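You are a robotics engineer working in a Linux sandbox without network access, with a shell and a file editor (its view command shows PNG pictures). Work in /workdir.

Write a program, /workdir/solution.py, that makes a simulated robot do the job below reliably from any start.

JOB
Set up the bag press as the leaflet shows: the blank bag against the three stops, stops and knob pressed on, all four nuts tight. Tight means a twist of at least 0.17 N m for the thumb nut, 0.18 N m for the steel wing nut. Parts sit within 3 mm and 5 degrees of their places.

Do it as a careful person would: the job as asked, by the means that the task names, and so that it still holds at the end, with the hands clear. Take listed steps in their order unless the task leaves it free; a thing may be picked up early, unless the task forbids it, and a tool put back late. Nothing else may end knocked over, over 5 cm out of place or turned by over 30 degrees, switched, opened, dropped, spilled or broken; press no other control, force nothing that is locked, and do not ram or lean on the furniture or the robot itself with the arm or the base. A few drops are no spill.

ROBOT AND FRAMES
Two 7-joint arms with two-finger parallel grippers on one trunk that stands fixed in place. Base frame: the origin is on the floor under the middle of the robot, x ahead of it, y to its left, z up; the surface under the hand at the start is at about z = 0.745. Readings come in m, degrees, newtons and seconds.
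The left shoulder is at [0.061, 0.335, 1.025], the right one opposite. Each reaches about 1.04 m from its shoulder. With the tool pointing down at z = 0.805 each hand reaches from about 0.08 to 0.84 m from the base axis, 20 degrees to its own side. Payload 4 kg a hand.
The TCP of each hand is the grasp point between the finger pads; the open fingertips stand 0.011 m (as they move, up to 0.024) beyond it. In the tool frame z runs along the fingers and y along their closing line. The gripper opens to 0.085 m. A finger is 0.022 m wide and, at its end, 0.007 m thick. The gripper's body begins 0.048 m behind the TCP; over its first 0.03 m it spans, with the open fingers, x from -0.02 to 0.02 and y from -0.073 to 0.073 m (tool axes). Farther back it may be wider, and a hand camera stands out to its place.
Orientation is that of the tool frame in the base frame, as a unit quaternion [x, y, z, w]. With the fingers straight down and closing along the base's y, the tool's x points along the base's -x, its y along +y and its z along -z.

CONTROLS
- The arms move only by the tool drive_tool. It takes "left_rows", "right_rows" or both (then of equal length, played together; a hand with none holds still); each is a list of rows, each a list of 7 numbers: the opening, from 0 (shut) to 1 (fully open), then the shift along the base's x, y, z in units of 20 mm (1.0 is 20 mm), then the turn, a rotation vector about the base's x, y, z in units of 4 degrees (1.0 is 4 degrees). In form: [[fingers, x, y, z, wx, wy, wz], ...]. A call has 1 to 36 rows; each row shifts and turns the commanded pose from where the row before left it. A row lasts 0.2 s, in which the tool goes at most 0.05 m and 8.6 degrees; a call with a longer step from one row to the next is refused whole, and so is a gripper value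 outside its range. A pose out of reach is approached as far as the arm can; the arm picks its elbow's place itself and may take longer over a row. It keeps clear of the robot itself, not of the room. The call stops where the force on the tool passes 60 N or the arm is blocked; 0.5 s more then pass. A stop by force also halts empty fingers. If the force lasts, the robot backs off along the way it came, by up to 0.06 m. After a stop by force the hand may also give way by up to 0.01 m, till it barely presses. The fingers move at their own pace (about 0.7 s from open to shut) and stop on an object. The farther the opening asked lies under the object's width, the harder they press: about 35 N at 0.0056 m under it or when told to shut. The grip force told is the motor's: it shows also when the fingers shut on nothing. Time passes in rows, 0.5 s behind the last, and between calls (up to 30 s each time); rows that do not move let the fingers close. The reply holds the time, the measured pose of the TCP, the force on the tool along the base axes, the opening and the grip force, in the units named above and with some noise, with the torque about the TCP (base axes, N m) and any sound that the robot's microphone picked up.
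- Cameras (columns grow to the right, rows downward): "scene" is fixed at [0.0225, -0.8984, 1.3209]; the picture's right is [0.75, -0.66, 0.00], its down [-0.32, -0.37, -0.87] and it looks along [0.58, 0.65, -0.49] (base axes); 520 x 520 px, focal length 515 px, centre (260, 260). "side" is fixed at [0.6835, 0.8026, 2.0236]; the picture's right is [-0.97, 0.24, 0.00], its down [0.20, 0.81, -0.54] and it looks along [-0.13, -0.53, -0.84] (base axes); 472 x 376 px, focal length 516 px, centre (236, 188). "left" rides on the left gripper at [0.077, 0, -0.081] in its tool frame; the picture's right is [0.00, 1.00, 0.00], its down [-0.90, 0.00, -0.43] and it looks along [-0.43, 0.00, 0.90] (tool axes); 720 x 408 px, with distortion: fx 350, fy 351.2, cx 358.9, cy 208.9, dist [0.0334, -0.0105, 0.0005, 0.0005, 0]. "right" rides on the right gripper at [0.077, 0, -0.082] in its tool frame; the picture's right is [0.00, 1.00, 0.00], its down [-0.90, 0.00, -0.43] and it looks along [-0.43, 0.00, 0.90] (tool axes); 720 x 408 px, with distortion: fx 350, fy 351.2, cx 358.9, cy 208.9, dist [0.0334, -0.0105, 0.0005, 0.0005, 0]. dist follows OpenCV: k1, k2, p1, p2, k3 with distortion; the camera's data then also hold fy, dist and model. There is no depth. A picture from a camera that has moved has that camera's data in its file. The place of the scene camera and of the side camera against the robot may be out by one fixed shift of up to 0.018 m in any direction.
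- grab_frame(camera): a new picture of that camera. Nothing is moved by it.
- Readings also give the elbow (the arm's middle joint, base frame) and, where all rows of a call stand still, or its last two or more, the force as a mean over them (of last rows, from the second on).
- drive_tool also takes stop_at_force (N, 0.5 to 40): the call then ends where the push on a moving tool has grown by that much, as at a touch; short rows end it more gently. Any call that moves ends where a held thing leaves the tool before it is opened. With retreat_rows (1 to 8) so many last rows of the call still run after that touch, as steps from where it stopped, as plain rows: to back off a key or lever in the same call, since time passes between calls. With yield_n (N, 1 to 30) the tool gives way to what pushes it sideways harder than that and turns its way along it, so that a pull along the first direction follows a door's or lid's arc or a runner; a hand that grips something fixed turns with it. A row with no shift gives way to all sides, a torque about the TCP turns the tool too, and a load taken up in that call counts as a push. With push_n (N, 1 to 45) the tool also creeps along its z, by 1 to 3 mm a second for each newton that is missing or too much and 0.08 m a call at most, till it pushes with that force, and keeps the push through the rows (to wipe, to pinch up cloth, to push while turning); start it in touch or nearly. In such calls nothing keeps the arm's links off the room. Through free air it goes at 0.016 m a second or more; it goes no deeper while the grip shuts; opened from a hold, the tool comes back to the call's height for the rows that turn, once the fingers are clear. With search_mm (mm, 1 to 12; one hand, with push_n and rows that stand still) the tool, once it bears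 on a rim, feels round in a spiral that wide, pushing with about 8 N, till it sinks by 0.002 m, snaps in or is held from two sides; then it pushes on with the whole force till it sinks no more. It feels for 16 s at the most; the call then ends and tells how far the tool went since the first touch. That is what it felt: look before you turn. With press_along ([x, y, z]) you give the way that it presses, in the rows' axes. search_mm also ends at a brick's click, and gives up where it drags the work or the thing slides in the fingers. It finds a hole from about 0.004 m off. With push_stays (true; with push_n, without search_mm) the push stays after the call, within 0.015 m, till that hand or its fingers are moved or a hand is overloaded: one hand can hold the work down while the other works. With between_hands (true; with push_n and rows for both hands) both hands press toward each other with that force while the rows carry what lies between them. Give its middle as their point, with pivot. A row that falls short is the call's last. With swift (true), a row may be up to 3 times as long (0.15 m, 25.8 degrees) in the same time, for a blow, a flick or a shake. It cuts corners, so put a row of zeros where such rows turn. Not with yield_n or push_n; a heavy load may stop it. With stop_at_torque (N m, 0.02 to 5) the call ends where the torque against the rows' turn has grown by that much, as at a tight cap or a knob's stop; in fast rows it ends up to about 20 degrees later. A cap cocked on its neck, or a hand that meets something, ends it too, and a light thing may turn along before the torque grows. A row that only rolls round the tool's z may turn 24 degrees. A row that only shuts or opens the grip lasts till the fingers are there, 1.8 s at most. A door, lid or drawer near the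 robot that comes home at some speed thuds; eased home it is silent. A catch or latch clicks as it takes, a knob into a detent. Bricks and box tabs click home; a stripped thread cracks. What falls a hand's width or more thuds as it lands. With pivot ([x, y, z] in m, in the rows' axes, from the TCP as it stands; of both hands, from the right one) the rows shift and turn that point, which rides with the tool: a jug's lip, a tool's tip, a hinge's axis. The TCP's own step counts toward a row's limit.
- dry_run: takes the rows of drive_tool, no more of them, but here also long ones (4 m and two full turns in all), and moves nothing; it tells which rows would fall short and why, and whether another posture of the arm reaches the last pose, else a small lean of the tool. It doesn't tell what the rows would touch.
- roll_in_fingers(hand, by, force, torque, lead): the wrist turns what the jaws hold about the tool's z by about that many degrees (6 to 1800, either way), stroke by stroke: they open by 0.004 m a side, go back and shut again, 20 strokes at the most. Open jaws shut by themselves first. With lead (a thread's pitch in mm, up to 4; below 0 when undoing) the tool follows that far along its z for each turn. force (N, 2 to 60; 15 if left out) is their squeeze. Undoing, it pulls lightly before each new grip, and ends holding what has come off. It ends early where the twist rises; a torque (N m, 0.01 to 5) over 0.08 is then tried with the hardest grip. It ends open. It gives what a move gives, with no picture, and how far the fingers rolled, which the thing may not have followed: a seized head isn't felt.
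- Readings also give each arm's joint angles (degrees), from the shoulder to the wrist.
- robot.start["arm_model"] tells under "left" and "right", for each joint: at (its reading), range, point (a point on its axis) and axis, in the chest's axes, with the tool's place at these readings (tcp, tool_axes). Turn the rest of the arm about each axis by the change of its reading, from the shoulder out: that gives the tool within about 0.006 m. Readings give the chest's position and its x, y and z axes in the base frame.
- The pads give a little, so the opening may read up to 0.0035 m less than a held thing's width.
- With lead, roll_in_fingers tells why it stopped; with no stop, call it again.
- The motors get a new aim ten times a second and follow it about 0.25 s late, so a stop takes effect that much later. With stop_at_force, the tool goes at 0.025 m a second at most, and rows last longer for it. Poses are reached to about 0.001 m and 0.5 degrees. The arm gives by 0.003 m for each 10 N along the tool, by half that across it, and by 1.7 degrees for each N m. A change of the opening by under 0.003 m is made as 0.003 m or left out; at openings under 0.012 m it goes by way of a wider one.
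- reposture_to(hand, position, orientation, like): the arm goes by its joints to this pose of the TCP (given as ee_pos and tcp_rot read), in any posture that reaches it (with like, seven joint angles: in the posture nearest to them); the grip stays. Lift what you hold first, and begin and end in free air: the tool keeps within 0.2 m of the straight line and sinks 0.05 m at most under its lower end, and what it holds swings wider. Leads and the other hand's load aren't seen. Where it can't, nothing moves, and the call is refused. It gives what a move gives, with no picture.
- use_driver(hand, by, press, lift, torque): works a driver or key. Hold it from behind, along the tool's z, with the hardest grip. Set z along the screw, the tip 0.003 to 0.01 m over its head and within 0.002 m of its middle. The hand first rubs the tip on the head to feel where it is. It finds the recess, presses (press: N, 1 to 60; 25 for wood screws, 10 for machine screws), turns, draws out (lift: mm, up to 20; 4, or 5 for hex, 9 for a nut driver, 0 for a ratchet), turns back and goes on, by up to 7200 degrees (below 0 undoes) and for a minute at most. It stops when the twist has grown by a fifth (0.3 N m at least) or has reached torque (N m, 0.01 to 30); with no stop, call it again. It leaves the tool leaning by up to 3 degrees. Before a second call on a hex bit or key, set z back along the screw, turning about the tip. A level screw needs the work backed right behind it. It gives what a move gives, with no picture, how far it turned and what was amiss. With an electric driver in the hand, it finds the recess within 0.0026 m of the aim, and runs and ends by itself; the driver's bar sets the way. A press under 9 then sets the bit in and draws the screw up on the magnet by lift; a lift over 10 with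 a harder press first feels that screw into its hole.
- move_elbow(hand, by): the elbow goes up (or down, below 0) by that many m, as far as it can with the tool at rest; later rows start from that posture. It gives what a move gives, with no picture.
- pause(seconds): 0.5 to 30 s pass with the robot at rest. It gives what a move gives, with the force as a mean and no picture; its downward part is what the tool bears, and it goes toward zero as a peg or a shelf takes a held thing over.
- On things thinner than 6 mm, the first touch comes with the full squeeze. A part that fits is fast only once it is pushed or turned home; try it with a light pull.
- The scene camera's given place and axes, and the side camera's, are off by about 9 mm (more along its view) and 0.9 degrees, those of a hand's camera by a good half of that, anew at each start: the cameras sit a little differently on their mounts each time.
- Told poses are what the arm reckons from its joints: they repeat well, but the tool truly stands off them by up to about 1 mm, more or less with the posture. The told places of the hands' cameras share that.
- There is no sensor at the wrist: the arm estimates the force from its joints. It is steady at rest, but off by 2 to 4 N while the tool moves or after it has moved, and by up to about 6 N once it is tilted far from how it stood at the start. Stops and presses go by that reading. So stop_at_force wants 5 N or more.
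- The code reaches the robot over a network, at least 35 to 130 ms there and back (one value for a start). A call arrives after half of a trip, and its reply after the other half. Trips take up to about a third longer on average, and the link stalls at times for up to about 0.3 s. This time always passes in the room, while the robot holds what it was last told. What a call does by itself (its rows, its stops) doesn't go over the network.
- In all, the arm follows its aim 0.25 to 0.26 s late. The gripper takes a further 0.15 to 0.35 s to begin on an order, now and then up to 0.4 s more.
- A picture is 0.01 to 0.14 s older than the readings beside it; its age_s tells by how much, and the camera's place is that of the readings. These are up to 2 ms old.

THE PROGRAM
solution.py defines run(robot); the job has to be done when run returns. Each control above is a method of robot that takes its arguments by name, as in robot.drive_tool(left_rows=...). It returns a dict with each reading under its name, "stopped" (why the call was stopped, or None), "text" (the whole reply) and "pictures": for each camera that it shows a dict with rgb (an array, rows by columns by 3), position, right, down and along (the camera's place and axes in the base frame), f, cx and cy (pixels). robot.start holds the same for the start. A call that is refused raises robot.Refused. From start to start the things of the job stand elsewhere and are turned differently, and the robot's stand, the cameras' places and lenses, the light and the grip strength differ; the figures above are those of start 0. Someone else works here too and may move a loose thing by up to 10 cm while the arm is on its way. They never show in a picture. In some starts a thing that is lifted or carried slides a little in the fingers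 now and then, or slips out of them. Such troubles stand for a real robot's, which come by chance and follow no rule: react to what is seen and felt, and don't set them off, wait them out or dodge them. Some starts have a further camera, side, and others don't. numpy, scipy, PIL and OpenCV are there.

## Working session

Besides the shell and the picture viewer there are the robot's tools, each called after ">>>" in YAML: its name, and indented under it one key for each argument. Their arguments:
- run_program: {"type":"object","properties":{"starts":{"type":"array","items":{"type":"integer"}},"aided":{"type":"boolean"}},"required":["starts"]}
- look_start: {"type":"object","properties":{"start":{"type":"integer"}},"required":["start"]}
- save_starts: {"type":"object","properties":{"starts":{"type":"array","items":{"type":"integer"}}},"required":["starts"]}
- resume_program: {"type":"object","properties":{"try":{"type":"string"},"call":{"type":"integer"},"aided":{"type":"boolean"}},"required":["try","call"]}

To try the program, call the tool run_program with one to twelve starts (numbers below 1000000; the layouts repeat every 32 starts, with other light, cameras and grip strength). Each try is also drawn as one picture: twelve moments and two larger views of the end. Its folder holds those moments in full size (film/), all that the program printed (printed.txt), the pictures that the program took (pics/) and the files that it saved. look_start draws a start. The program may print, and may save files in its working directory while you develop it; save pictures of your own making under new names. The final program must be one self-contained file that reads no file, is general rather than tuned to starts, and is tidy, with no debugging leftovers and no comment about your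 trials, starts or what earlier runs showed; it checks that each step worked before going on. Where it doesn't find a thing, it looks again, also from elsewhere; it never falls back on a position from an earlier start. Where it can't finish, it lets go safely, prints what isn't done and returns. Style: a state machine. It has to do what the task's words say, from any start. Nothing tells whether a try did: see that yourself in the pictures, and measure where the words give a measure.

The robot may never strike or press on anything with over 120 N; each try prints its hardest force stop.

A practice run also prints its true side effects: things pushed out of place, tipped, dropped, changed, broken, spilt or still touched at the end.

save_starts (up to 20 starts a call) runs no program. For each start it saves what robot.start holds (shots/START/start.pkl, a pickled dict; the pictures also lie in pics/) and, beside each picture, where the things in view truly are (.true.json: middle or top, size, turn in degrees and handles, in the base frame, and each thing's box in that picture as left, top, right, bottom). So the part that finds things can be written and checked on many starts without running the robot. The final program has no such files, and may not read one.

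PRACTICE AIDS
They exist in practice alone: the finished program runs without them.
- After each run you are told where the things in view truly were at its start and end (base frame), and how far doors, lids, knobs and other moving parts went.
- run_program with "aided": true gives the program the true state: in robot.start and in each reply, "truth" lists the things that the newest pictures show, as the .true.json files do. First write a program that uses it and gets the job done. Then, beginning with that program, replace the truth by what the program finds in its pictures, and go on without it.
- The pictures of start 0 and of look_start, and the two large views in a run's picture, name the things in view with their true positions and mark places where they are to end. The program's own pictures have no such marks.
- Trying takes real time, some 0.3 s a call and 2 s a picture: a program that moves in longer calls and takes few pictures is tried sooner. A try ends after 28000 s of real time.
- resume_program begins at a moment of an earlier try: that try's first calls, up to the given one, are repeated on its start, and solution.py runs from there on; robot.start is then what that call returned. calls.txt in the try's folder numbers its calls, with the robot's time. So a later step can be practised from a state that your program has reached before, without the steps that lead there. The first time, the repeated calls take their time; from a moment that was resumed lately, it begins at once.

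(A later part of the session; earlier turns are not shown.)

```bash
cd /workdir && cat src/a_geom.py src/b_shapes.py
```

```text
"""Sets up the bag press as its leaflet shows.

The program is a state machine.  Every state does one thing, checks the outcome
in the hand cameras' pictures or by touch, and names the state that follows.
Lengths are in metres and angles in degrees, unless a name says otherwise.
"""
import copy
import dataclasses
import functools
import itertools

import cv2
import numpy as np
from scipy import fft, sparse
from scipy.sparse.csgraph import connected_components
from scipy.sparse.linalg import spsolve
from scipy.spatial import ConvexHull
from scipy.spatial.distance import cdist
from scipy.spatial.transform import Rotation

MM = 1e-3
X, Y, Z = np.eye(3)
MAT_THICKNESS, PLATE_THICKNESS = 9 * MM, 18 * MM
BENCH_LEVEL = 0.745
MAT_LEVEL = BENCH_LEVEL + MAT_THICKNESS
PLATE_LEVEL = MAT_LEVEL + PLATE_THICKNESS


# ---------------------------------------------------------------- poses

def unit(v):
    return v / np.maximum(np.linalg.norm(v, axis=-1, keepdims=True), 1e-12)


def turn(axis, degrees):
    return Rotation.from_rotvec(np.radians(degrees) * np.asarray(axis, float)).as_matrix()


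def rotation_vector(matrix):
    return Rotation.from_matrix(matrix).as_rotvec(degrees=True)


def wrap(degrees, period=360.0):
    return (degrees + period / 2) % period - period / 2


def heading(v):
    return float(np.degrees(np.arctan2(v[1], v[0])))


def angle_between(a, b):
    return float(np.degrees(np.arccos(np.clip(unit(a) @ unit(b), -1, 1))))


def ramp(value, low, high):
    return np.clip((value - low) / (high - low), 0, 1)


class Pose:
    """A rigid motion; `a @ b` chains two of them and `a(points)` maps points."""

    def __init__(self, p=(0, 0, 0), R=np.eye(3)):
        self.p, self.R = np.array(p, float), np.array(R, float)

    def __matmul__(self, other):
        return Pose(self(other.p), self.R @ other.R)

    def __call__(self, points):
        return np.asarray(points, float) @ self.R.T + self.p

    @property
    def inv(self):
        return Pose(-self.p @ self.R, self.R.T)

    @property
    def yaw(self):
        return heading(self.R[:, 0])

    @property
    def tilt(self):
        return angle_between(self.R[:, 2], Z)

    def shifted(self, by):
        return Pose(self.p + by, self.R)

    def raised(self, by):
        return self.shifted(by * Z)

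    def turned(self, R, about):
        return Pose(about + R @ (self.p - about), R @ self.R)


def placed(x=0.0, y=0.0, z=0.0, yaw=0.0):
    return Pose((x, y, z), turn(Z, yaw))


# ---------------------------------------------------------------- shapes

def box(x0, x1, y0, y1, z0, z1):
    return np.array(list(itertools.product((x0, x1), (y0, y1), (z0, z1))), float)


def lathe(profile, at=(0, 0), sides=24, axes=(0, 1, 2)):
    """Corners of a turned body; the profile lists (radius, height)."""
    a = (np.arange(sides) + 0.5) * 2 * np.pi / sides
    points = np.zeros((len(profile) * sides, 3))
    points[:, axes] = np.vstack([np.c_[at[0] + r * np.cos(a), at[1] + r * np.sin(a), np.full(sides, h)]
                                 for r, h in profile])
    return points


def slab(outline, y0, y1):
    """Corners of a plate whose outline is drawn in x and z."""
    return np.array([(x, y, z) for x, z in outline for y in (y0, y1)], float)


def disc(centre, normal, radius):
    return np.array(centre, float) * MM, np.array(normal, float), radius * MM


class Shape:
    """A union of convex pieces (corners in mm) whose edges are rounded by the fillet, with round marks on its faces."""

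    def __init__(self, pieces, marks=(), step=1.5, fillet=0.0):
        self.pieces = [np.asarray(p) * MM for p in pieces]
        self.marks, self.fillet = marks, fillet * MM
        self.corners = np.vstack(self.pieces)
        self.centre = (self.corners.min(0) + self.corners.max(0)) / 2
        self.radius = np.linalg.norm(self.corners - self.centre, axis=1).max()
        self.boxes = np.array([np.c_[p.min(0), p.max(0)].ravel() for p in self.pieces])
        hulls = [ConvexHull(p) for p in self.pieces]
        self.planes = [np.unique(h.equations.round(7), axis=0) for h in hulls]
        rows = [row for h in hulls for row in self._creases(h, step * MM)]
        rows = np.array(rows)
        rows = rows[self._is_crease(rows[:, :3], rows[:, 3:6], rows[:, 6:9])]
        rings = [row for mark in marks for row in self._ring(*mark)]
        self.is_mark = np.arange(len(rows) + len(rings)) >= len(rows)
        rows = np.vstack([rows] + rings)
        self.points, self.tangents, self.n1, self.n2 = (rows[:, i:i + 3] for i in (0, 3, 6, 9))
        self.weights = rows[:, 12] / (step * MM)
        self.smooth = ((self.n1 * self.n2).sum(1) > np.cos(np.radians(35))) & ~self.is_mark

    @staticmethod
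    def _creases(hull, step):
        for i, (face, neighbours) in enumerate(zip(hull.simplices, hull.neighbors)):
            for k, j in enumerate(neighbours):
                n1, n2 = hull.equations[i, :3], hull.equations[j, :3]
                if j > i and n1 @ n2 < 0.9999:
                    a, b = hull.points[np.delete(face, k)]
                    length = np.linalg.norm(b - a)
                    count = max(1, round(length / step))
                    for s in (np.arange(count) + 0.5) / count:
                        yield np.r_[a + s * (b - a), (b - a) / length, n1, n2, length / count]

    def _is_crease(self, points, tangents, normals):
        """Drops edges that are buried, or are mere seams between two pieces."""
        across = np.cross(tangents, normals)
        filled = np.zeros(len(points))
        for a in np.radians(np.arange(7.5, 360, 15)):
            filled += self.contains(points + 0.1 * MM * (np.cos(a) * normals + np.sin(a) * across))
        owners = sum((points @ p[:, :3].T + p[:, 3]).max(1) < 0.02 * MM for p in self.planes)
        return (owners == 1) | ((filled != 12) & (filled != 24))

    @staticmethod
    def _ring(centre, normal, radius):
        u = unit(np.cross(normal, (0.6, 0.7, 0.4)))
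        v = np.cross(normal, u)
        for a in np.arange(16) * np.pi / 8:
            out = np.cos(a) * u + np.sin(a) * v
            yield np.r_[centre + radius * out, np.cross(normal, out), normal, normal, 1.5 * MM]

    def gaps(self, points):
        """About how far the points lie outside; below zero inside."""
        return np.min([(points @ p[:, :3].T + p[:, 3]).max(1) for p in self.planes], 0)

    def contains(self, points, margin=0.0):
        return self.gaps(points) < margin

    def hides(self, points, eye, margin=-0.05 * MM):
        """Which of the points this shape hides from the eye (both in its own frame)."""
        hidden = np.zeros(len(points), bool)
        for p in self.planes:
            here = points @ p[:, :3].T + p[:, 3] - margin
            rate = p[:, :3] @ eye + p[:, 3] - margin - here
            t = -here / np.where(np.abs(rate) < 1e-12, 1e-12, rate)
            enter = np.where(rate < 0, t, 0).max(1)
            leave = np.where(rate >= 0, t, 1).min(1)
            hidden |= np.maximum(enter, 0) < np.minimum(leave, 1)
        return hidden

    def visible(self, eye):
        """The edge points that show as edges from the eye: their indices, and where on the fillet they show."""
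        sight = unit(eye - self.points)
        a, b = (sight * self.n1).sum(1), (sight * self.n2).sum(1)
        shown = np.flatnonzero(np.where(self.smooth, a * b < 0, np.maximum(a, b) > np.where(self.is_mark, 0.3, 0.02)))
        shown = shown[~self.hides(self.points[shown], eye)]
        n1, n2, a, b = self.n1[shown], self.n2[shown], a[shown, None], b[shown, None]
        outward = unit(np.where(a * b < 0, np.abs(b) * n1 + np.abs(a) * n2, n1 + n2))
        return shown, self.points[shown] + self.fillet * (outward - (n1 + n2) / (1 + (n1 * n2).sum(1, keepdims=True)))


# ---------------------------------------------------------------- pictures

EDGE_CONTRAST = 0.06


def slope_field(image, covered):
    """Edge strength from 0 to 1, with twice the edge's direction as its phase."""
    image = np.log(image.astype(np.float32) + 20)
    square = -((cv2.Sobel(image, -1, 0, 1, scale=0.25) + 1j * cv2.Sobel(image, -1, 1, 0, scale=0.25)) ** 2).mean(2)
    return square / (np.abs(square) + (2 * EDGE_CONTRAST) ** 2) * cv2.erode(covered.astype(np.float32), np.ones((3, 3)))


class View:
    """A picture with its camera; `mount` corrects the camera's told place and `grey` its colour cast."""

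    def __init__(self, picture, mount=Pose(), grey=np.ones(3)):
        axes = np.array([picture["right"], picture["down"], picture["along"]], float).T
        self.told = Pose(picture["position"], Rotation.from_matrix(axes).as_matrix())
        self.pose = self.told @ mount
        self.rgb = np.ascontiguousarray(picture["rgb"])
        self.focal = np.array([picture["f"], picture.get("fy", picture["f"])])
        self.middle = np.array([picture["cx"], picture["cy"]])
        self.dist = np.array(picture.get("dist", np.zeros(5)), float)
        self.size = np.array(self.rgb.shape[1::-1])
        self.smooth = cv2.GaussianBlur(self.rgb.astype(np.float32), (0, 0), 0.7)
        self.grey = grey
        self.blockers, self.surfaces, self.tones = [], [], {}
        self.slopes = functools.cache(self._slopes)

    def _slopes(self):
        field = slope_field(self.smooth, np.ones(self.rgb.shape[:2]))
        return np.dstack([field.real, field.imag]).astype(np.float32)

    def project(self, points):
        local = (np.asarray(points, float) - self.pose.p) @ self.pose.R
        depth = np.maximum(local[..., 2], 1e-3)
        x, y = np.clip(local[..., 0] / depth, -2, 2), np.clip(local[..., 1] / depth, -2, 2)
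        k1, k2, p1, p2, _ = self.dist
        r2 = np.minimum(x * x + y * y, 3)
        gain = 1 + k1 * r2 + k2 * r2 * r2
        return np.stack([x * gain + 2 * p1 * x * y + p2 * (r2 + 2 * x * x),
                         y * gain + 2 * p2 * x * y + p1 * (r2 + 2 * y * y)], -1) * self.focal + self.middle

    def normalised(self, pixels):
        K = np.array([[self.focal[0], 0, self.middle[0]], [0, self.focal[1], self.middle[1]], [0, 0, 1]])
        return cv2.undistortPoints(np.array(pixels, float).reshape(-1, 1, 2), K, self.dist).reshape(-1, 2)

    def on_level(self, pixels, z):
        n = self.normalised(pixels)
        rays = np.c_[n, np.ones(len(n))] @ self.pose.R.T
        return self.pose.p + rays * ((z - self.pose.p[2]) / np.minimum(rays[:, 2], -1e-3))[:, None]

    def within(self, pixels, border=3):
        return ((pixels > border) & (pixels < self.size - 1 - border)).all(-1)

    def among(self, things):
        """The same view, knowing that these things may stand in the way."""
        view = copy.copy(self)
        view.blockers = self.blockers + [(thing.shape, thing.pose, -0.3 * MM) for thing in things]
        view.__dict__.pop("open_area", None)
        return view

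    def hidden(self, points):
        hidden = np.zeros(len(points), bool)
        sight = unit(points - self.pose.p)
        for shape, pose, margin in self.blockers:
            offset = pose(shape.centre) - self.pose.p
            near = np.flatnonzero(offset @ offset - (sight @ offset) ** 2 < (shape.radius + MM) ** 2)
            if len(near):
                back = pose.inv
                hidden[near] |= shape.hides(back(points[near]), back(self.pose.p), margin)
        return hidden

    def sees(self, points, border=3):
        """Which points lie in the picture and behind none of the known things in the way."""
        return self.within(self.project(points), border) & ~self.hidden(points)

    def coarse_points(self, z):
        """Where the rays through every fourth pixel meet this level."""
        grid = np.stack(np.meshgrid(*(np.arange(1.5, n, 4) for n in self.size)), -1)
        return self.on_level(grid.reshape(-1, 2), z), grid.shape[:2]

    def open_area(self):
        """The pixels in which no known thing covers the bench."""
        points, shape = self.coarse_points(BENCH_LEVEL + 0.01)
        covered = cv2.dilate(self.hidden(points).reshape(shape).astype(np.uint8), np.ones((3, 3), np.uint8))
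        return 1 - cv2.resize(covered, tuple(self.size), interpolation=cv2.INTER_NEAREST)

    def sample(self, pixels, image=None):
        pixels = pixels.astype(np.float32)
        return cv2.remap(self.smooth if image is None else image, pixels[..., 0], pixels[..., 1],
                         cv2.INTER_LINEAR, borderMode=cv2.BORDER_REPLICATE)

    def surroundings(self):
        """The colour of the bare surface round each pixel: a median over the surface that the pixel shows."""
        small = cv2.resize(self.rgb, tuple(self.size // 4), interpolation=cv2.INTER_AREA)
        surface = np.zeros(small.shape[:2], int)
        for number, thing in enumerate(self.surfaces, 1):
            points = thing.pose.inv(self.coarse_points(thing.pose.p[2] - 0.1 * MM)[0])
            surface[thing.shape.contains(points).reshape(surface.shape)] = number
        neutral = (np.indices(surface.shape).sum(0) % 2 * 255).astype(np.uint8)[..., None]
        around = small.copy()
        for number in np.unique(surface):
            counted = (surface == number) & (self.open_area[::4, ::4] > 0)
            around[surface == number] = cv2.medianBlur(np.where(counted[..., None], small, neutral), 31)[surface == number]
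        return cv2.resize(around, tuple(self.size), interpolation=cv2.INTER_NEAREST)

    def likeness(self, tone):
        """How much each pixel looks like this colour, from 0 to 255; near full brightness all colours pale."""
        if not self.tones:
            r, g, b = (self.smooth / self.grey + 6).astype(np.float32).transpose(2, 0, 1)
            top, low = np.maximum(np.maximum(r, g), b), np.minimum(np.minimum(r, g), b)
            around = (self.surroundings() / self.grey + 6).astype(np.float32)
            lift = top / around.max(2)
            plain = ramp(low / top, 0.74, 0.86)
            paler = ramp(low / top - around.min(2) / around.max(2), 0.08, 0.18)
            cooler = ramp(b / r * around[..., 0] / around[..., 2], 1.035, 1.09)
            neutral = np.maximum(paler, cooler)
            white = plain * np.maximum(ramp(lift, 1.15, 1.35), neutral * ramp(lift, 0.75, 1))
            shade = (r + g + b) / around.sum(2)
            black = ramp(low / top, 0.62, 0.76) * np.maximum(ramp(shade, 0.75, 0.55), neutral * ramp(shade, 1, 0.85))
            rg, gb, rb = np.array([r - g, g - b, r - b]) / top * (1 + 0.7 * ramp(top, 220, 255))
            tones = dict(
                yellow=ramp(np.minimum(rb, gb), 0.3, 0.42),
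                orange=ramp(rb, 0.58, 0.7) * ramp(rg, 0.2, 0.3) * ramp(gb, 0.1, 0.2),
                red=ramp(rg, 0.27, 0.38) * ramp(gb, 0.2, 0.1),
                green=ramp(-rg, 0.08, 0.18),
                blue=ramp(-rb, 0.16, 0.3) * ramp(-gb, 0.02, 0.1),
                wood=ramp(rb, 0.12, 0.24) * ramp(rg, 0.02, 0.08),
                steel=np.maximum(np.maximum(white, plain * neutral), 0.5 * black), black=black, white=white, plain=plain)
            self.tones.update({name: (255 * share).astype(np.uint8) for name, share in tones.items()})
        return self.tones[tone]

    def silhouette(self, shape, pose, origin, size):
        mask = np.zeros((size, size), np.float32)
        for piece in shape.pieces:
            pixels = np.round((self.project(pose(piece)) - origin) * 8).astype(np.int32)
            cv2.fillConvexPoly(mask, cv2.convexHull(pixels), 1, cv2.LINE_8, 3)
        return mask


# ---------------------------------------------------------------- fitting shapes to edges

def shown_edges(view, shape, pose):
    """The shape's visible edge points: indices, places, pixels and normals in the picture."""
    index, points = shape.visible(pose.inv(view.pose.p))
    seen = view.sees(pose(points))
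    index, points = index[seen], pose(points[seen])
    pixels = view.project(points)
    along = unit(view.project(points + 0.1 * MM * shape.tangents[index] @ pose.R.T) - pixels)
    return index, points, pixels, along[:, ::-1] * (1, -1)


def edge_offsets(view, pixels, normals, reach):
    """Looks across each expected edge: how far off the real one lies, and its contrast."""
    steps = np.arange(-reach - 1.5, reach + 1.6, 0.5)
    line = pixels[:, None] + steps[:, None] * normals[:, None]
    along = (normals[:, ::-1] * (1, -1))[:, None]
    profile = sum(view.sample(line + k * along) for k in (-1, 0, 1)) / 3
    slope = np.linalg.norm(profile[:, 2:] - profile[:, :-2], axis=2) / np.sqrt(3)
    slope /= profile.mean((1, 2))[:, None] + 20
    steps = steps[2:-2]
    before, mid, after = slope[:, :-2], slope[:, 1:-1], slope[:, 2:]
    merit = mid / (mid + EDGE_CONTRAST) * np.exp(-0.5 * (steps / reach) ** 2) * ((mid >= before) & (mid > after))
    row, best = np.arange(len(mid)), merit.argmax(1)
    before, mid, after = before[row, best], mid[row, best], after[row, best]
    fine = 0.25 * (after - before) / np.maximum(2 * mid - before - after, 1e-6)
    return steps[best] + np.clip(fine, -0.25, 0.25), mid * (merit[row, best] > 0)


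def edge_support(views, shape, pose):
    """How much of the shape's edges the pictures bear out, and how much of them they should show."""
    good = total = 0.0
    for view in views:
        index, _, pixels, normals = shown_edges(view, shape, pose)
        if len(index):
            offset, contrast = edge_offsets(view, pixels, normals, 2)
            merit = contrast ** 2 / (contrast ** 2 + (0.5 * EDGE_CONTRAST) ** 2) * np.exp(-0.5 * (offset / 0.8) ** 2)
            good += merit @ shape.weights[index]
            total += shape.weights[index].sum()
    return good, total


def edge_score(views, shape, pose):
    good, total = edge_support(views, shape, pose)
    return good / (total + 3)


def fit(views, shape, pose, slack, reaches=(6, 4, 3, 2, 2), axes=np.eye(3), anchor=None):
    """Moves the shape onto the edges in the pictures.

    `slack` tells how far it may stray from the anchor: mm along the three axes, degrees about them.
    """
    anchor = anchor or pose
    stiffness = 1 / (np.array(slack, float) * np.r_[[MM] * 3, [np.pi / 180] * 3]) ** 2
    for reach in reaches:
        centre = pose(shape.centre)
        rates, offsets, weights = [], [], []
        for view in views:
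            index, points, pixels, normals = shown_edges(view, shape, pose)
            if len(index):
                offset, contrast = edge_offsets(view, pixels, normals, reach)
                rate = np.stack([((view.project(points + 1e-5 * a) - pixels) * normals).sum(1) for a in np.eye(3)], 1) / 1e-5
                rates.append(np.c_[rate @ axes, np.cross(points - centre, rate) @ axes])
                offsets.append(offset)
                weights.append(shape.weights[index] * contrast ** 2 / (contrast ** 2 + EDGE_CONTRAST ** 2))
        if not rates:
            break
        J, offset, weight = np.vstack(rates), np.concatenate(offsets), np.concatenate(weights)
        strayed = np.r_[(centre - anchor(shape.centre)) @ axes, np.radians(rotation_vector(pose.R @ anchor.R.T)) @ axes]
        step = np.zeros(6)
        for scale in reach * np.array([0.7, 0.4, 0.25, 0.25]):
            w = weight / (1 + ((offset - J @ step) / scale) ** 2) ** 2
            step = np.linalg.solve(J.T @ (J * w[:, None]) + np.diag(stiffness), J.T @ (w * offset) - stiffness * strayed)
        pose = pose.turned(Rotation.from_rotvec(axes @ step[3:]).as_matrix(), centre).shifted(axes @ step[:3])
    return pose


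# ---------------------------------------------------------------- the things, measured in mm

def pin(x, y, radius, top, foot=0.0, taper=1.2):
    return lathe([(radius, foot), (radius, top - 2.8), (radius - taper, top)], (x, y), 16)


def trough(length, width, height, inner_length, inner_width, y=0.0):
    a, b, c, d = length / 2, width / 2, inner_length / 2, inner_width / 2
    return [box(-a, a, y - b, y - d, 0, height), box(-a, a, y + d, y + b, 0, height),
            box(-a, -c, y - d, y + d, 0, height), box(c, a, y - d, y + d, 0, height)]


def bores(places, bottom, top, radius):
    return [disc((x, y, z), normal, radius) for x, y in places for z, normal in ((top, Z), (bottom, -Z))]


# The plate's frame lies in the middle of its top: x to the robot's right, y away from the robot.
STOP_PINS = [(-135, 1.3), (-122, -68.2), (122, -68.2)]
REST_PLACES = [(-83, -103.7), (83, -103.7)]
HINGE_STUDS = [(-118, 121.8), (118, 121.8)]
SLOT_Y = -138
PLATE_PINS = ([pin(x, y, 3, 9.2) for x, y in STOP_PINS]
              + [pin(x + dx, y, 2.55, 14.4) for x, y in REST_PLACES for dx in (-8, 8)]
              + [pin(x, y, 2.8, 40.2, taper=0.8) for x, y in HINGE_STUDS] + [pin(x, y + 17, 3, 27.8) for x, y in HINGE_STUDS])
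PLATE_BODY = [box(-146, 146, -150.4, 150.4, -18, 0)] + trough(126, 22, 18, 114, 8.6, SLOT_Y)
PLATE_SHAPE = Shape(PLATE_BODY, step=3)
PINS_SHAPE = Shape(PLATE_PINS, step=2)
WHOLE_PLATE_SHAPE = Shape(PLATE_BODY + PLATE_PINS, step=3)

WING = [(6, 3.9), (14.5, 8.6), (19.7, 18), (17, 23), (10, 21), (5.7, 12)]
BAR_STUDS = [(-55, 8), (55, 8)]
BAR_PINS = [pin(x, y, 2.8, 44, 22, 0.8) for x, y in BAR_STUDS]
SCREEN_PINS = [pin(0, -85, 3, 29, 20)]

STOP_SHAPE = Shape([lathe([(9, 0), (9, 18)])], [disc((0, 0, 0), -Z, 3)], fillet=1.45)
THREE_STOPS_SHAPE = Shape([lathe([(9, 0), (9, 18)], xy) for xy in STOP_PINS], fillet=1.45)
REST_SHAPE = Shape([box(-16, 16, -8, 8, 0, 22), box(-16, 16, 8, 25, 0, 3)], bores([(-8, 0), (8, 0)], 0, 22, 2.9), fillet=0.2)
BLOCK_SHAPE = Shape([box(-11.9, 11.9, -11.8, 25.3, 0, 21), box(-11.9, 11.9, -21.2, -11.8, 0, 9.3),
                     box(-11.9, 11.9, -30.5, -21.2, 0, 21)], bores([(0, 0), (0, 17.3)], 0, 21, 3.4), fillet=0.3)
KEEPER_SHAPE = Shape([box(-11.8, 11.8, -30.6, 25.1, 0, 9)], bores([(0, 0), (0, 17.3)], 0, 9, 3.5), fillet=0.4)
THUMB_NUT_SHAPE = Shape([lathe([(11.8, 5.2), (11.8, 16)]), lathe([(6, 0), (6, 5.2)])], bores([(0, 0)], 0, 16, 3.1))
JAW_SHAPE = Shape([box(-12, 12, -26, 14, 0, 8.3), box(-12, 12, 8.6, 14, -8.3, 0)], bores([(0, 0)], 0, 8.3, 3.3))
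WING_NUT_SHAPE = Shape([lathe([(7.5, 0), (7.5, 12)]), slab(WING, -1.7, 1.7), slab([(-x, z) for x, z in WING], -1.7, 1.7)],
                       bores([(0, 0)], 0, 12, 3))
KNOB_SHAPE = Shape([lathe([(10, 12), (12, 14), (12, 23.7), (11.3, 25.3), (9.7, 26)]), lathe([(7, 0), (7, 12)])],
                   [disc((0, 0, 0), -Z, 3)])
BAR_SHAPE = Shape([box(-105, 105, 0, 16, 0, 22), box(-105, 105, -20, 0, 0, 3), box(-105, -101, -20, 0, 3, 12),
                   box(101, 105, -20, 0, 3, 12), lathe([(3, -129), (3, 129)], (8.3, 13.8), 16, (1, 2, 0))] + BAR_PINS, step=2.5)
SCREEN_SHAPE = Shape(trough(200, 190, 20, 160, 150) + [box(-80, 80, -75, 75, 0, 0.5)] + SCREEN_PINS, step=3)
SQUEEGEE_SHAPE = Shape([box(-55, 55, -8.6, 8.6, 26, 65.6), box(-56, 56, -3, 3, 0, 26)], step=2.5)
BAG_SHAPE = Shape([box(-145, 112.3, -57.5, 57.5, 0, 1), box(125.6, 145, -57.5, 57.5, 0, 1),
                   box(112.3, 125.6, -57.5, -27.5, 0, 1), box(112.3, 125.6, 27.5, 57.5, 0, 1)], step=3)
HOLDER_SHAPE = Shape(trough(128, 22, 17, 116, 8.4), step=2.5)
BAG_STAND_SHAPE = Shape([box(-70, 70, -10.6, 10.6, 0, 21)], step=2.5)
MAT_SHAPE = Shape([box(-468.5, 468.5, -282.5, 282.5, -9, 0)], step=8)
LEAFLET_SHAPE = Shape([np.array([(x, y + dy, z) for x in (-210, 210) for y, z in ((0, 3), (148, 259)) for dy in (0, 1)])], step=6)
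EASEL_SHAPE = Shape([np.array([(x, y, z) for x in (-210, 210) for y, z in ((-2, 0), (148, 260), (200, 260), (200, 0))])], step=6)

# The hand, in the tool's frame.
DOWN = np.diag([1.0, -1.0, -1.0])
FULL_OPENING = 0.085
CAMERA_PLACE = np.array([0.077, 0, -0.081])
SHOULDER = np.array([0.061, 0.335, 1.025])
UPPER_ARM, FOREARM, WRIST_BEHIND = 0.42, 0.3143, 0.3095
PALM = [(-19, 19, -42, 42, -100, -47), (-38, 38, -38, 38, -330, -98), (35, 101, -15, 15, -122, -80),
        (-55, -30, -15, 15, -122, -80), (35, 83, -50, 50, -165, -139), (-55, 55, -55, 55, -365, -255)]


def fingertip(opening):
    """How far the fingertips stand beyond the TCP."""
    return (np.sqrt(57.2 ** 2 - (opening / MM / 2 - 6.5) ** 2) - 33.0) * MM


def hand_boxes(opening, least=None):
    """Boxes (x0, x1, y0, y1, z0, z1) round the hand as it shuts from this opening to the least: fingers first."""
    least = opening if least is None else least
    f, g, tip = least / MM / 2, opening / MM / 2, fingertip(least) / MM
    half = [(-7.5, 7.5, f, g + 6.5, tip - 38, tip), (-11, 11, f, g + 6.5, tip - 38, tip - 2),
            (-10, 10, g + 6.5, g + 13.5, tip - 38, tip - 6.5), (-19, 19, f - 2, g + 34, -100, tip - 36),
            (-14, 14, 0, max(68, g + 34), -100, tip - 62)]
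    mirrored = [[b, (b[0], b[1], -b[3], -b[2], b[4], b[5])] for b in half]
    return np.array([b for pair in mirrored for b in pair] + PALM) * MM


def box_corners(boxes):
    return boxes[:, list(itertools.product((0, 1), (2, 3), (4, 5)))].reshape(-1, 3)


def box_gaps(points, boxes):
    """How far each point lies outside the nearest box."""
    points = points[..., None, :]
    outside = np.maximum(np.maximum(boxes[:, 0::2] - points, points - boxes[:, 1::2]), 0)
    return np.sqrt((outside * outside).sum(-1).min(-1))


@functools.cache
def pad_shape(opening_mm):
    """Both finger pads: a carrier with a layer of rubber on it."""
    g, tip = opening_mm / 2, fingertip(opening_mm * MM) / MM
    edge = [(6.35 + 4.65 * np.cos(a), tip - 4.65 + 4.65 * np.sin(a)) for a in np.linspace(0, np.pi / 2, 5)] + [(11, tip - 37.1)]
    edge += [(-x, z) for x, z in edge]
    return Shape([slab(edge, side * (g + inner), side * (g + outer))
                  for side in (1, -1) for inner, outer in ((0.1, 1.45), (1.65, 6.65))])


@functools.cache
def finger_shape(opening_mm):
    """All of the fingers that the hand's own camera can see."""
    boxes = hand_boxes(opening_mm * MM)[4:8] / MM
    return Shape([p / MM for p in pad_shape(opening_mm).pieces] + [box(*b) for b in boxes], step=20)
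```

```bash
cd /workdir && cat src/b_things.py src/c_arm.py
```

```text
# ---------------------------------------------------------------- kinds of things

ROUND = [placed(yaw=yaw) for yaw in range(0, 360, 15)]
TWO_WAYS = [Pose(), placed(yaw=180)]


class Kind:
    """A kind of thing: its shape, its pieces' colours, and the motions that leave it the same.

    A pinch is a way to grip it: the middle between the pads, the closing line, the width (mm) and a cost.
    The fingers may take it askew by one of its skews; it then swings square to them as it is lifted.
    """

    def __init__(self, name, shape, tones, pinches=(), same=(Pose(),), count=1, skews=(0,)):
        self.name, self.shape, self.pinches, self.same, self.count, self.skews = name, shape, pinches, same, count, skews
        self.tone = tones[0]
        self.spots = [(tone, *self._face_spots(piece))
                      for tone, piece in zip(itertools.chain(tones, itertools.repeat(tones[-1])), shape.pieces) if tone]

    def _face_spots(self, piece):
        """Points spread over a piece's bare faces, with their normals."""
        hull, random = ConvexHull(piece), np.random.default_rng(0)
        a, b, c = piece[hull.simplices].transpose(1, 0, 2)
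        area = np.linalg.norm(np.cross(b - a, c - a), axis=1)
        face = random.choice(len(area), int(np.clip(area.sum() / (8 * MM) ** 2, 6, 80)), p=area / area.sum())
        points = np.einsum("nk,nkd->nd", random.dirichlet((1, 1, 1), len(face)), piece[hull.simplices[face]])
        normals = hull.equations[face, :3]
        bare = ~self.shape.contains(points + 0.2 * MM * normals)
        for centre, _, radius in self.shape.marks:
            bare &= np.linalg.norm(points - centre, axis=1) > radius + MM
        return points[bare], normals[bare]

    def lying(self, downs, apart):
        """It on the level z = 0 with its middle over the origin, once for each distinct one of its own directions down."""
        found = []
        for down in downs:
            if all(angle_between(same.R @ down, -pose.R[2]) > apart for same in self.same for pose in found):
                R = Rotation.align_vectors([-Z], [down])[0].as_matrix()
                found.append(Pose(np.r_[-(R @ self.shape.centre)[:2], -(self.shape.corners @ R[2]).min()], R))
        return found

    def restings(self):
        """The ways in which it stays lying on a level surface; upright comes first."""
        low, high = self.shape.corners.min(0), self.shape.corners.max(0)
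        inside = low + (high - low) * np.random.default_rng(0).random((4000, 3))
        corners = self.shape.corners - inside[self.shape.contains(inside)].mean(0)
        downs = []
        for *down, height in sorted(np.unique(ConvexHull(corners).equations.round(6), axis=0), key=lambda plane: plane[2]):
            foot = self.lying([np.array(down)], 0)[0].R @ corners[corners @ down + height > -0.05 * MM].T
            if ConvexHull(foot[:2].T, qhull_options="QJ").equations[:, 2].max() < 0.03 * height:
                downs.append(np.array(down))
        return self.lying(downs, 9)

    def holds(self):
        return Grasps(self, False)

    def takes(self):
        return Grasps(self, True) if any(self.skews) else self.holds

    def leanings(self):
        """All the other ways in which it may lie when something props it up."""
        return self.lying(unit(np.random.default_rng(0).normal(size=(300, 3))), 24)


class Grasps:
    """All poses of the tool, in a thing's frame, at which the fingers hold one of its pinches, or else take it."""

    def __init__(self, kind, taking):
        found = []
        for middle, axis, width, cost in kind.pinches:
            across, middle = Z if axis[2] == 0 else np.cross(axis, X), np.array(middle) * MM
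            for side, angle, depth in itertools.product((1, -1), range(0, 360, 5), (0, 2.5, 5, 8, 11)):
                along = turn(axis, angle) @ -across
                tool = Pose(middle + (depth * MM - fingertip(width * MM)) * along, np.c_[np.cross(side * axis, along), side * axis, along])
                if box_gaps(tool.inv(kind.shape.points[::2]), hand_boxes((width + 4) * MM)).min() > 1.2 * MM:
                    for skew in kind.skews:
                        pose = tool.turned(turn(tool.R[:, 0], skew * taking), middle)
                        found.append((pose.p, pose.R, (width + abs(skew * taking) / 3) * MM, cost + 1.2 * ((depth - 9) / 9) ** 2 + abs(skew) / 6))
        self.p, self.R, self.width, self.cost = map(np.array, zip(*found))

    def __getitem__(self, index):
        return Pose(self.p[index], self.R[index])

    def at(self, poses):
        """The tool's places and rotations, by grasp and by pose of the thing."""
        p, R = np.array([pose.p for pose in poses]), np.array([pose.R for pose in poses])
        return p + np.einsum("sij,gj->gsi", R, self.p), R @ self.R[:, None]


class Thing:
    def __init__(self, kind, pose, rating=0.0):
        self.kind, self.shape, self.pose, self.rating = kind, kind.shape, pose, rating
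        self.base = self.in_hand = None
        self.evidence, self.troubles = 0.0, 0

    @property
    def place(self):
        return self.pose(self.shape.centre)

    @property
    def telling_line(self):
        """The line of sight that shows how it lies: the two ends of a stop differ only by a hole, and the bag is thin."""
        return self.pose.R[:, 2] if self.kind in (STOP, BAG) else Z


PLATE = Kind("plate", PLATE_SHAPE, ["green", "wood"])
PINS = Kind("plate's pins", PINS_SHAPE, [None])
MAT = Kind("mat", MAT_SHAPE, ["plain"])
LEAFLET = Kind("leaflet", LEAFLET_SHAPE, ["plain"])
EASEL = Kind("leaflet's easel", EASEL_SHAPE, [None])
HOLDER = Kind("holder", HOLDER_SHAPE, ["wood"])
BAG_STAND = Kind("bag's stand", BAG_STAND_SHAPE, ["wood"])
STOP = Kind("stop", STOP_SHAPE, ["yellow"], [((0, 0, 10), X, 18, 0)], ROUND, 3)
REST = Kind("rest", REST_SHAPE, ["white"], [((0, 0, 13), X, 32, 0), ((0, 0, 13), Y, 16, 0.2), ((0, 0, 11), Z, 22, 0.5)], count=2)
BLOCK = Kind("hinge block", BLOCK_SHAPE, ["blue"],
             [((0, 6, 12), X, 24, 0), ((0, -2.5, 12), Y, 56, 0.6), ((0, 7, 10.5), Z, 21, 0.5)], count=2)
BAR = Kind("hinge bar", BAR_SHAPE, ["plain"], [((0, 8, 14), Y, 16, 0), ((0, 8, 11), Z, 22, 0.5)], skews=(0, -6, 6, -12, 12, -16, 16))
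KEEPER = Kind("keeper", KEEPER_SHAPE, ["black"],
              [((0, 7, 4.5), X, 24, 0), ((0, -12, 4.5), X, 24, 0.5), ((0, -3, 4.5), Y, 56, 0.6), ((0, -3, 4.5), Z, 9, 0.5)],
              [Pose(), Pose((0, 0, 9 * MM), turn(Y, 180))], 2)
THUMB_NUT = Kind("thumb nut", THUMB_NUT_SHAPE, ["yellow"], [((0, 0, 10.6), X, 23.4, 0)], ROUND, 2)
BAG = Kind("bag", BAG_SHAPE, ["plain"], [((x, 47, 0.5), Z, 4, abs(x) / 150) for x in (-80, -40, 0, 40)], skews=(0, -4, 4, -8, 8))
SCREEN = Kind("screen", SCREEN_SHAPE, ["wood"] * 4 + ["green", None],
              [((-90, 0, 12), X, 20, 0), ((90, 0, 12), X, 20, 0), ((0, 85, 12), Y, 20, 0.3)])
JAW = Kind("jaw", JAW_SHAPE, ["red"], [((0, -2, 4.2), X, 24, 0), ((0, -6, 4.2), Y, 40, 0.6), ((0, -10, 4.2), Z, 8.3, 0.5)], count=2)
WING_NUT = Kind("wing nut", WING_NUT_SHAPE, ["steel"], [((0, 0, 8), Y, 15, 0), ((0, 0, 17), X, 39.4, 1)], TWO_WAYS, 2)
KNOB = Kind("knob", KNOB_SHAPE, ["black"], [((0, 0, 19), X, 24, 0)], ROUND)
SQUEEGEE = Kind("squeegee", SQUEEGEE_SHAPE, ["wood", "orange"],
                [((0, 0, 55), Y, 17.2, 0), ((40, 0, 50), Y, 17.2, 0.7), ((25, 0, 32.8), Z, 65.6, 0.5)], TWO_WAYS)
SMALL_KINDS = [STOP, REST, BLOCK, KEEPER, THUMB_NUT, JAW, WING_NUT, KNOB]
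LOOSE_KINDS = [BAG, SCREEN, SQUEEGEE, HOLDER, BAR] + SMALL_KINDS


def lookalikes(tone):
    return [kind for kind in SMALL_KINDS if kind.tone == tone or {kind.tone, tone} == {"white", "steel"}]


# ---------------------------------------------------------------- the arms

def tool_rotation(yaw, lean=(0, 0, 0)):
    """The tool pointing down with its camera toward the yaw, then leant by a level rotation vector."""
    return Rotation.from_rotvec(lean, degrees=True).as_matrix() @ turn(Z, yaw) @ DOWN


def yaw_and_lean(R):
    lean = unit(np.cross(-Z, R[:, 2])) * angle_between(-Z, R[:, 2])
    return heading(Rotation.from_rotvec(lean, degrees=True).inv().apply(R[:, 0])), lean


def distance(a, b):
    """One figure for how far two poses lie apart: a degree counts as a millimetre."""
    return np.linalg.norm(a.p - b.p) + np.linalg.norm(rotation_vector(a.R @ b.R.T)) * MM


class Arm:
    """One arm with its gripper and its camera."""

    def __init__(self, robot, side):
        self.robot, self.side = robot, side
        self.outward = -Y if side == "right" else Y
        self.shoulder = SHOULDER * (1, self.outward[1], 1)
        self.easy_spot = 0.75 * self.shoulder + 0.45 * X
        self.read(robot.start)
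        self.aim, self.yaw = self.pose, yaw_and_lean(self.pose.R)[0]
        self.asked_opening = self.opening
        self.told_camera = self.pose.inv @ View(robot.start["pictures"][side]).told
        self.mount, self.grey = Pose(), np.ones(3)
        self.missed = []

    def read(self, reply):
        def value(name):
            return np.array(reply[f"{self.side}_{name}"], float)

        self.reply = reply
        self.pose = Pose(value("ee_pos"), Rotation.from_quat(value("tcp_rot")).as_matrix())
        self.opening, self.force, self.torque = float(value("opening")), value("contact_force"), value("ft_torque")
        self.elbow = value("elbow")

    def posture(self, p, R):
        """With the elbow upright: the wrist's distance from the shoulder, and its twist, bend and winding."""
        def signed(a, b, about):
            return np.degrees(np.arctan2((np.cross(a, b) * about).sum(-1), (a * b).sum(-1)))

        along = R[..., 2]
        reach = p - WRIST_BEHIND * along - self.shoulder
        span = np.linalg.norm(reach, axis=-1, keepdims=True)
        elbow_axis = unit(np.cross(Z, reach))
        cosine = np.clip((span ** 2 + FOREARM ** 2 - UPPER_ARM ** 2) / (2 * span * FOREARM), -1, 1)
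        forearm = (cosine * reach - np.sqrt(1 - cosine ** 2) * np.cross(reach, elbow_axis)) / span
        hinge = unit(np.cross(forearm, along))
        return span[..., 0], signed(elbow_axis, hinge, forearm), signed(forearm, along, hinge), signed(hinge, -R[..., 1], -along)

    def strain(self, p, R):
        """How awkward these poses are for the arm: 0 where it is at ease, infinite out of its reach."""
        span, twist, bend, wind = self.posture(p, R)
        strain = (ramp(span, 0.7, 0.726) + ramp(span, 0.3, 0.255) + 2 * ramp(bend, 22, 8) + ramp(bend, 100, 112)
                  + ramp(np.abs(twist), 60, 115) + 0.3 * ramp(np.abs(wind), 90, 155) + 2 * ramp(np.abs(wind), 155, 180))
        for pose in self.missed:
            strain = strain + 8 * (np.linalg.norm(p - pose.p, axis=-1) < 0.06) * ((R * pose.R).sum((-2, -1)) > 2.7)
        apart = np.linalg.norm((p - WRIST_BEHIND * R[..., 2] - self.shoulder * (1, -1, 1))[..., :2], axis=-1)
        return np.where((span > 0.255) & (span < 0.726) & (bend < 112) & (np.abs(twist) < 115) & (apart > 0.21), strain, np.inf)

    def winding(self, pose, yaw):
        """How far the wrist is wound at this pose with this unwrapped yaw."""
        plain = yaw - heading(pose.p - WRIST_BEHIND * pose.R[:, 2] - self.shoulder)
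        return plain + np.clip(wrap(self.posture(pose.p, pose.R)[3] - plain), -60, 60)

    def course(self, waypoints, pace=0.045, swing=8.0):
        """Poses from the aim through the waypoints, a row apart, each with its unwrapped yaw."""
        here, yaw = self.aim, self.yaw
        steps = []
        for there in waypoints:
            lean = yaw_and_lean(here.R)[1]
            new_yaw, new_lean = yaw_and_lean(there.R)
            new_yaw = yaw + wrap(new_yaw - yaw)
            if np.linalg.norm(there.p - here.p) > 0.1 or abs(new_yaw - yaw) > 20:
                new_yaw -= 360 * round(self.winding(there, new_yaw) / 360)
            sweep = abs(new_yaw - yaw) + np.linalg.norm(new_lean - lean)
            count = int(np.ceil(max(np.linalg.norm(there.p - here.p) / pace, sweep / swing, 1e-6)))
            for s in np.arange(1, count + 1) / count:
                part_yaw = yaw + s * (new_yaw - yaw)
                steps.append((Pose(here.p + s * (there.p - here.p), tool_rotation(part_yaw, lean + s * (new_lean - lean))), part_yaw))
            here, yaw = there, new_yaw
        return steps

    def rows(self, poses):
        return [[float(np.clip(self.asked_opening / FULL_OPENING, 0, 1)), *((b.p - a.p) / 0.02).tolist(),
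                 *(rotation_vector(b.R @ a.R.T) / 4).tolist()] for a, b in zip([self.aim] + poses, poses)]

    def drive(self, rows, **options):
        self.read(self.robot.drive_tool(**{f"{self.side}_rows": rows}, **options))
        return self.reply["stopped"]

    def take_pose_as_aim(self):
        """After a call that ended elsewhere than planned: the last joint tells which way the wrist is wound."""
        self.aim, self.yaw = self.pose, yaw_and_lean(self.pose.R)[0]
        wound = -self.outward[1] * self.reply[f"{self.side}_joint angles"][6]
        self.yaw += 360 * round((wound - self.winding(self.pose, self.yaw)) / 360)

    def move(self, *waypoints, opening=None, pace=0.045, swing=8.0, **options):
        """Goes through the waypoints; tells whether nothing stopped it.  The aim follows the robot's commanded pose."""
        if opening is not None:
            self.asked_opening = opening
        steps = self.course(waypoints, pace, swing)
        for first in range(0, len(steps), 36):
            poses = [pose for pose, _ in steps[first:first + 36]]
            stopped = self.drive(self.rows(poses), **options)
            if stopped and "row's line" in stopped and "stop_at_force" in options:
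                along = unit(poses[-1].p - ([self.aim] + poses)[-2].p)
                self.aim = poses[-1].shifted(along * (along @ (self.pose.p - poses[-1].p)))
                return False
            if stopped or "now the measured one" in self.reply["text"]:
                self.take_pose_as_aim()
                return False
            self.aim, self.yaw = steps[first + len(poses) - 1]
        log_miss(self)  #DEV
        return True

    def trim(self):
        """In free air, takes up half of what the aim and the measured pose have drifted apart."""
        half_turn = Rotation.from_rotvec(rotation_vector(self.pose.R @ self.aim.R.T) / 2, degrees=True).as_matrix()
        self.aim = Pose((self.aim.p + self.pose.p) / 2, half_turn @ self.aim.R)

    def set_opening(self, opening):
        self.asked_opening = opening
        self.drive(self.rows([self.aim]))

    def let_go(self, opening):
        """Opens the fingers; tells the twist about the upright that they bore till then."""
        twist = self.torque[2]
        self.set_opening(opening)
        return twist - self.torque[2]

    def feel_down(self, force):
        """Presses down, and feels round in a spiral where it bears on a rim."""
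        self.drive(self.rows([self.aim] * 2), push_n=force, search_mm=4, press_along=[0, 0, -1])
        self.take_pose_as_aim()

    def raise_elbow(self):
        """Brings the elbow back upright if it has swung aside."""
        reach = self.pose.p - WRIST_BEHIND * self.pose.R[:, 2] - self.shoulder
        along = unit(reach)
        bulge = self.elbow - self.shoulder - along * (along @ (self.elbow - self.shoulder))
        upright = unit(Z - along * along[2]) * np.linalg.norm(bulge)
        if angle_between(bulge, upright) > 25 and upright[2] - bulge[2] > 0.012:
            self.read(self.robot.move_elbow(hand=self.side, by=float(upright[2] - bulge[2])))
            self.take_pose_as_aim()

    def unwind(self):
        """From free air, goes by its joints to an easy posture high over the bench."""
        home = Pose(self.shoulder + (0.36, 0, 0.09), DOWN)
        self.read(self.robot.reposture_to(hand=self.side, position=home.p.tolist(), like=[0, 15, 0, 85, 0, 80, 0],
                                          orientation=Rotation.from_matrix(home.R).as_quat().tolist()))
        self.aim, self.yaw = home, 0.0

    def picture(self):
        return self.robot.grab_frame(camera=self.side)["pictures"][self.side]

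    def view(self, picture, opening=None):
        view = View(picture, self.mount, self.grey)
        view.hand = view.told @ self.told_camera.inv
        view.blockers = [(finger_shape(round((opening or self.opening) / MM)), view.hand, 0.6 * MM)]
        return view

    def look(self):
        return self.view(self.picture())
```

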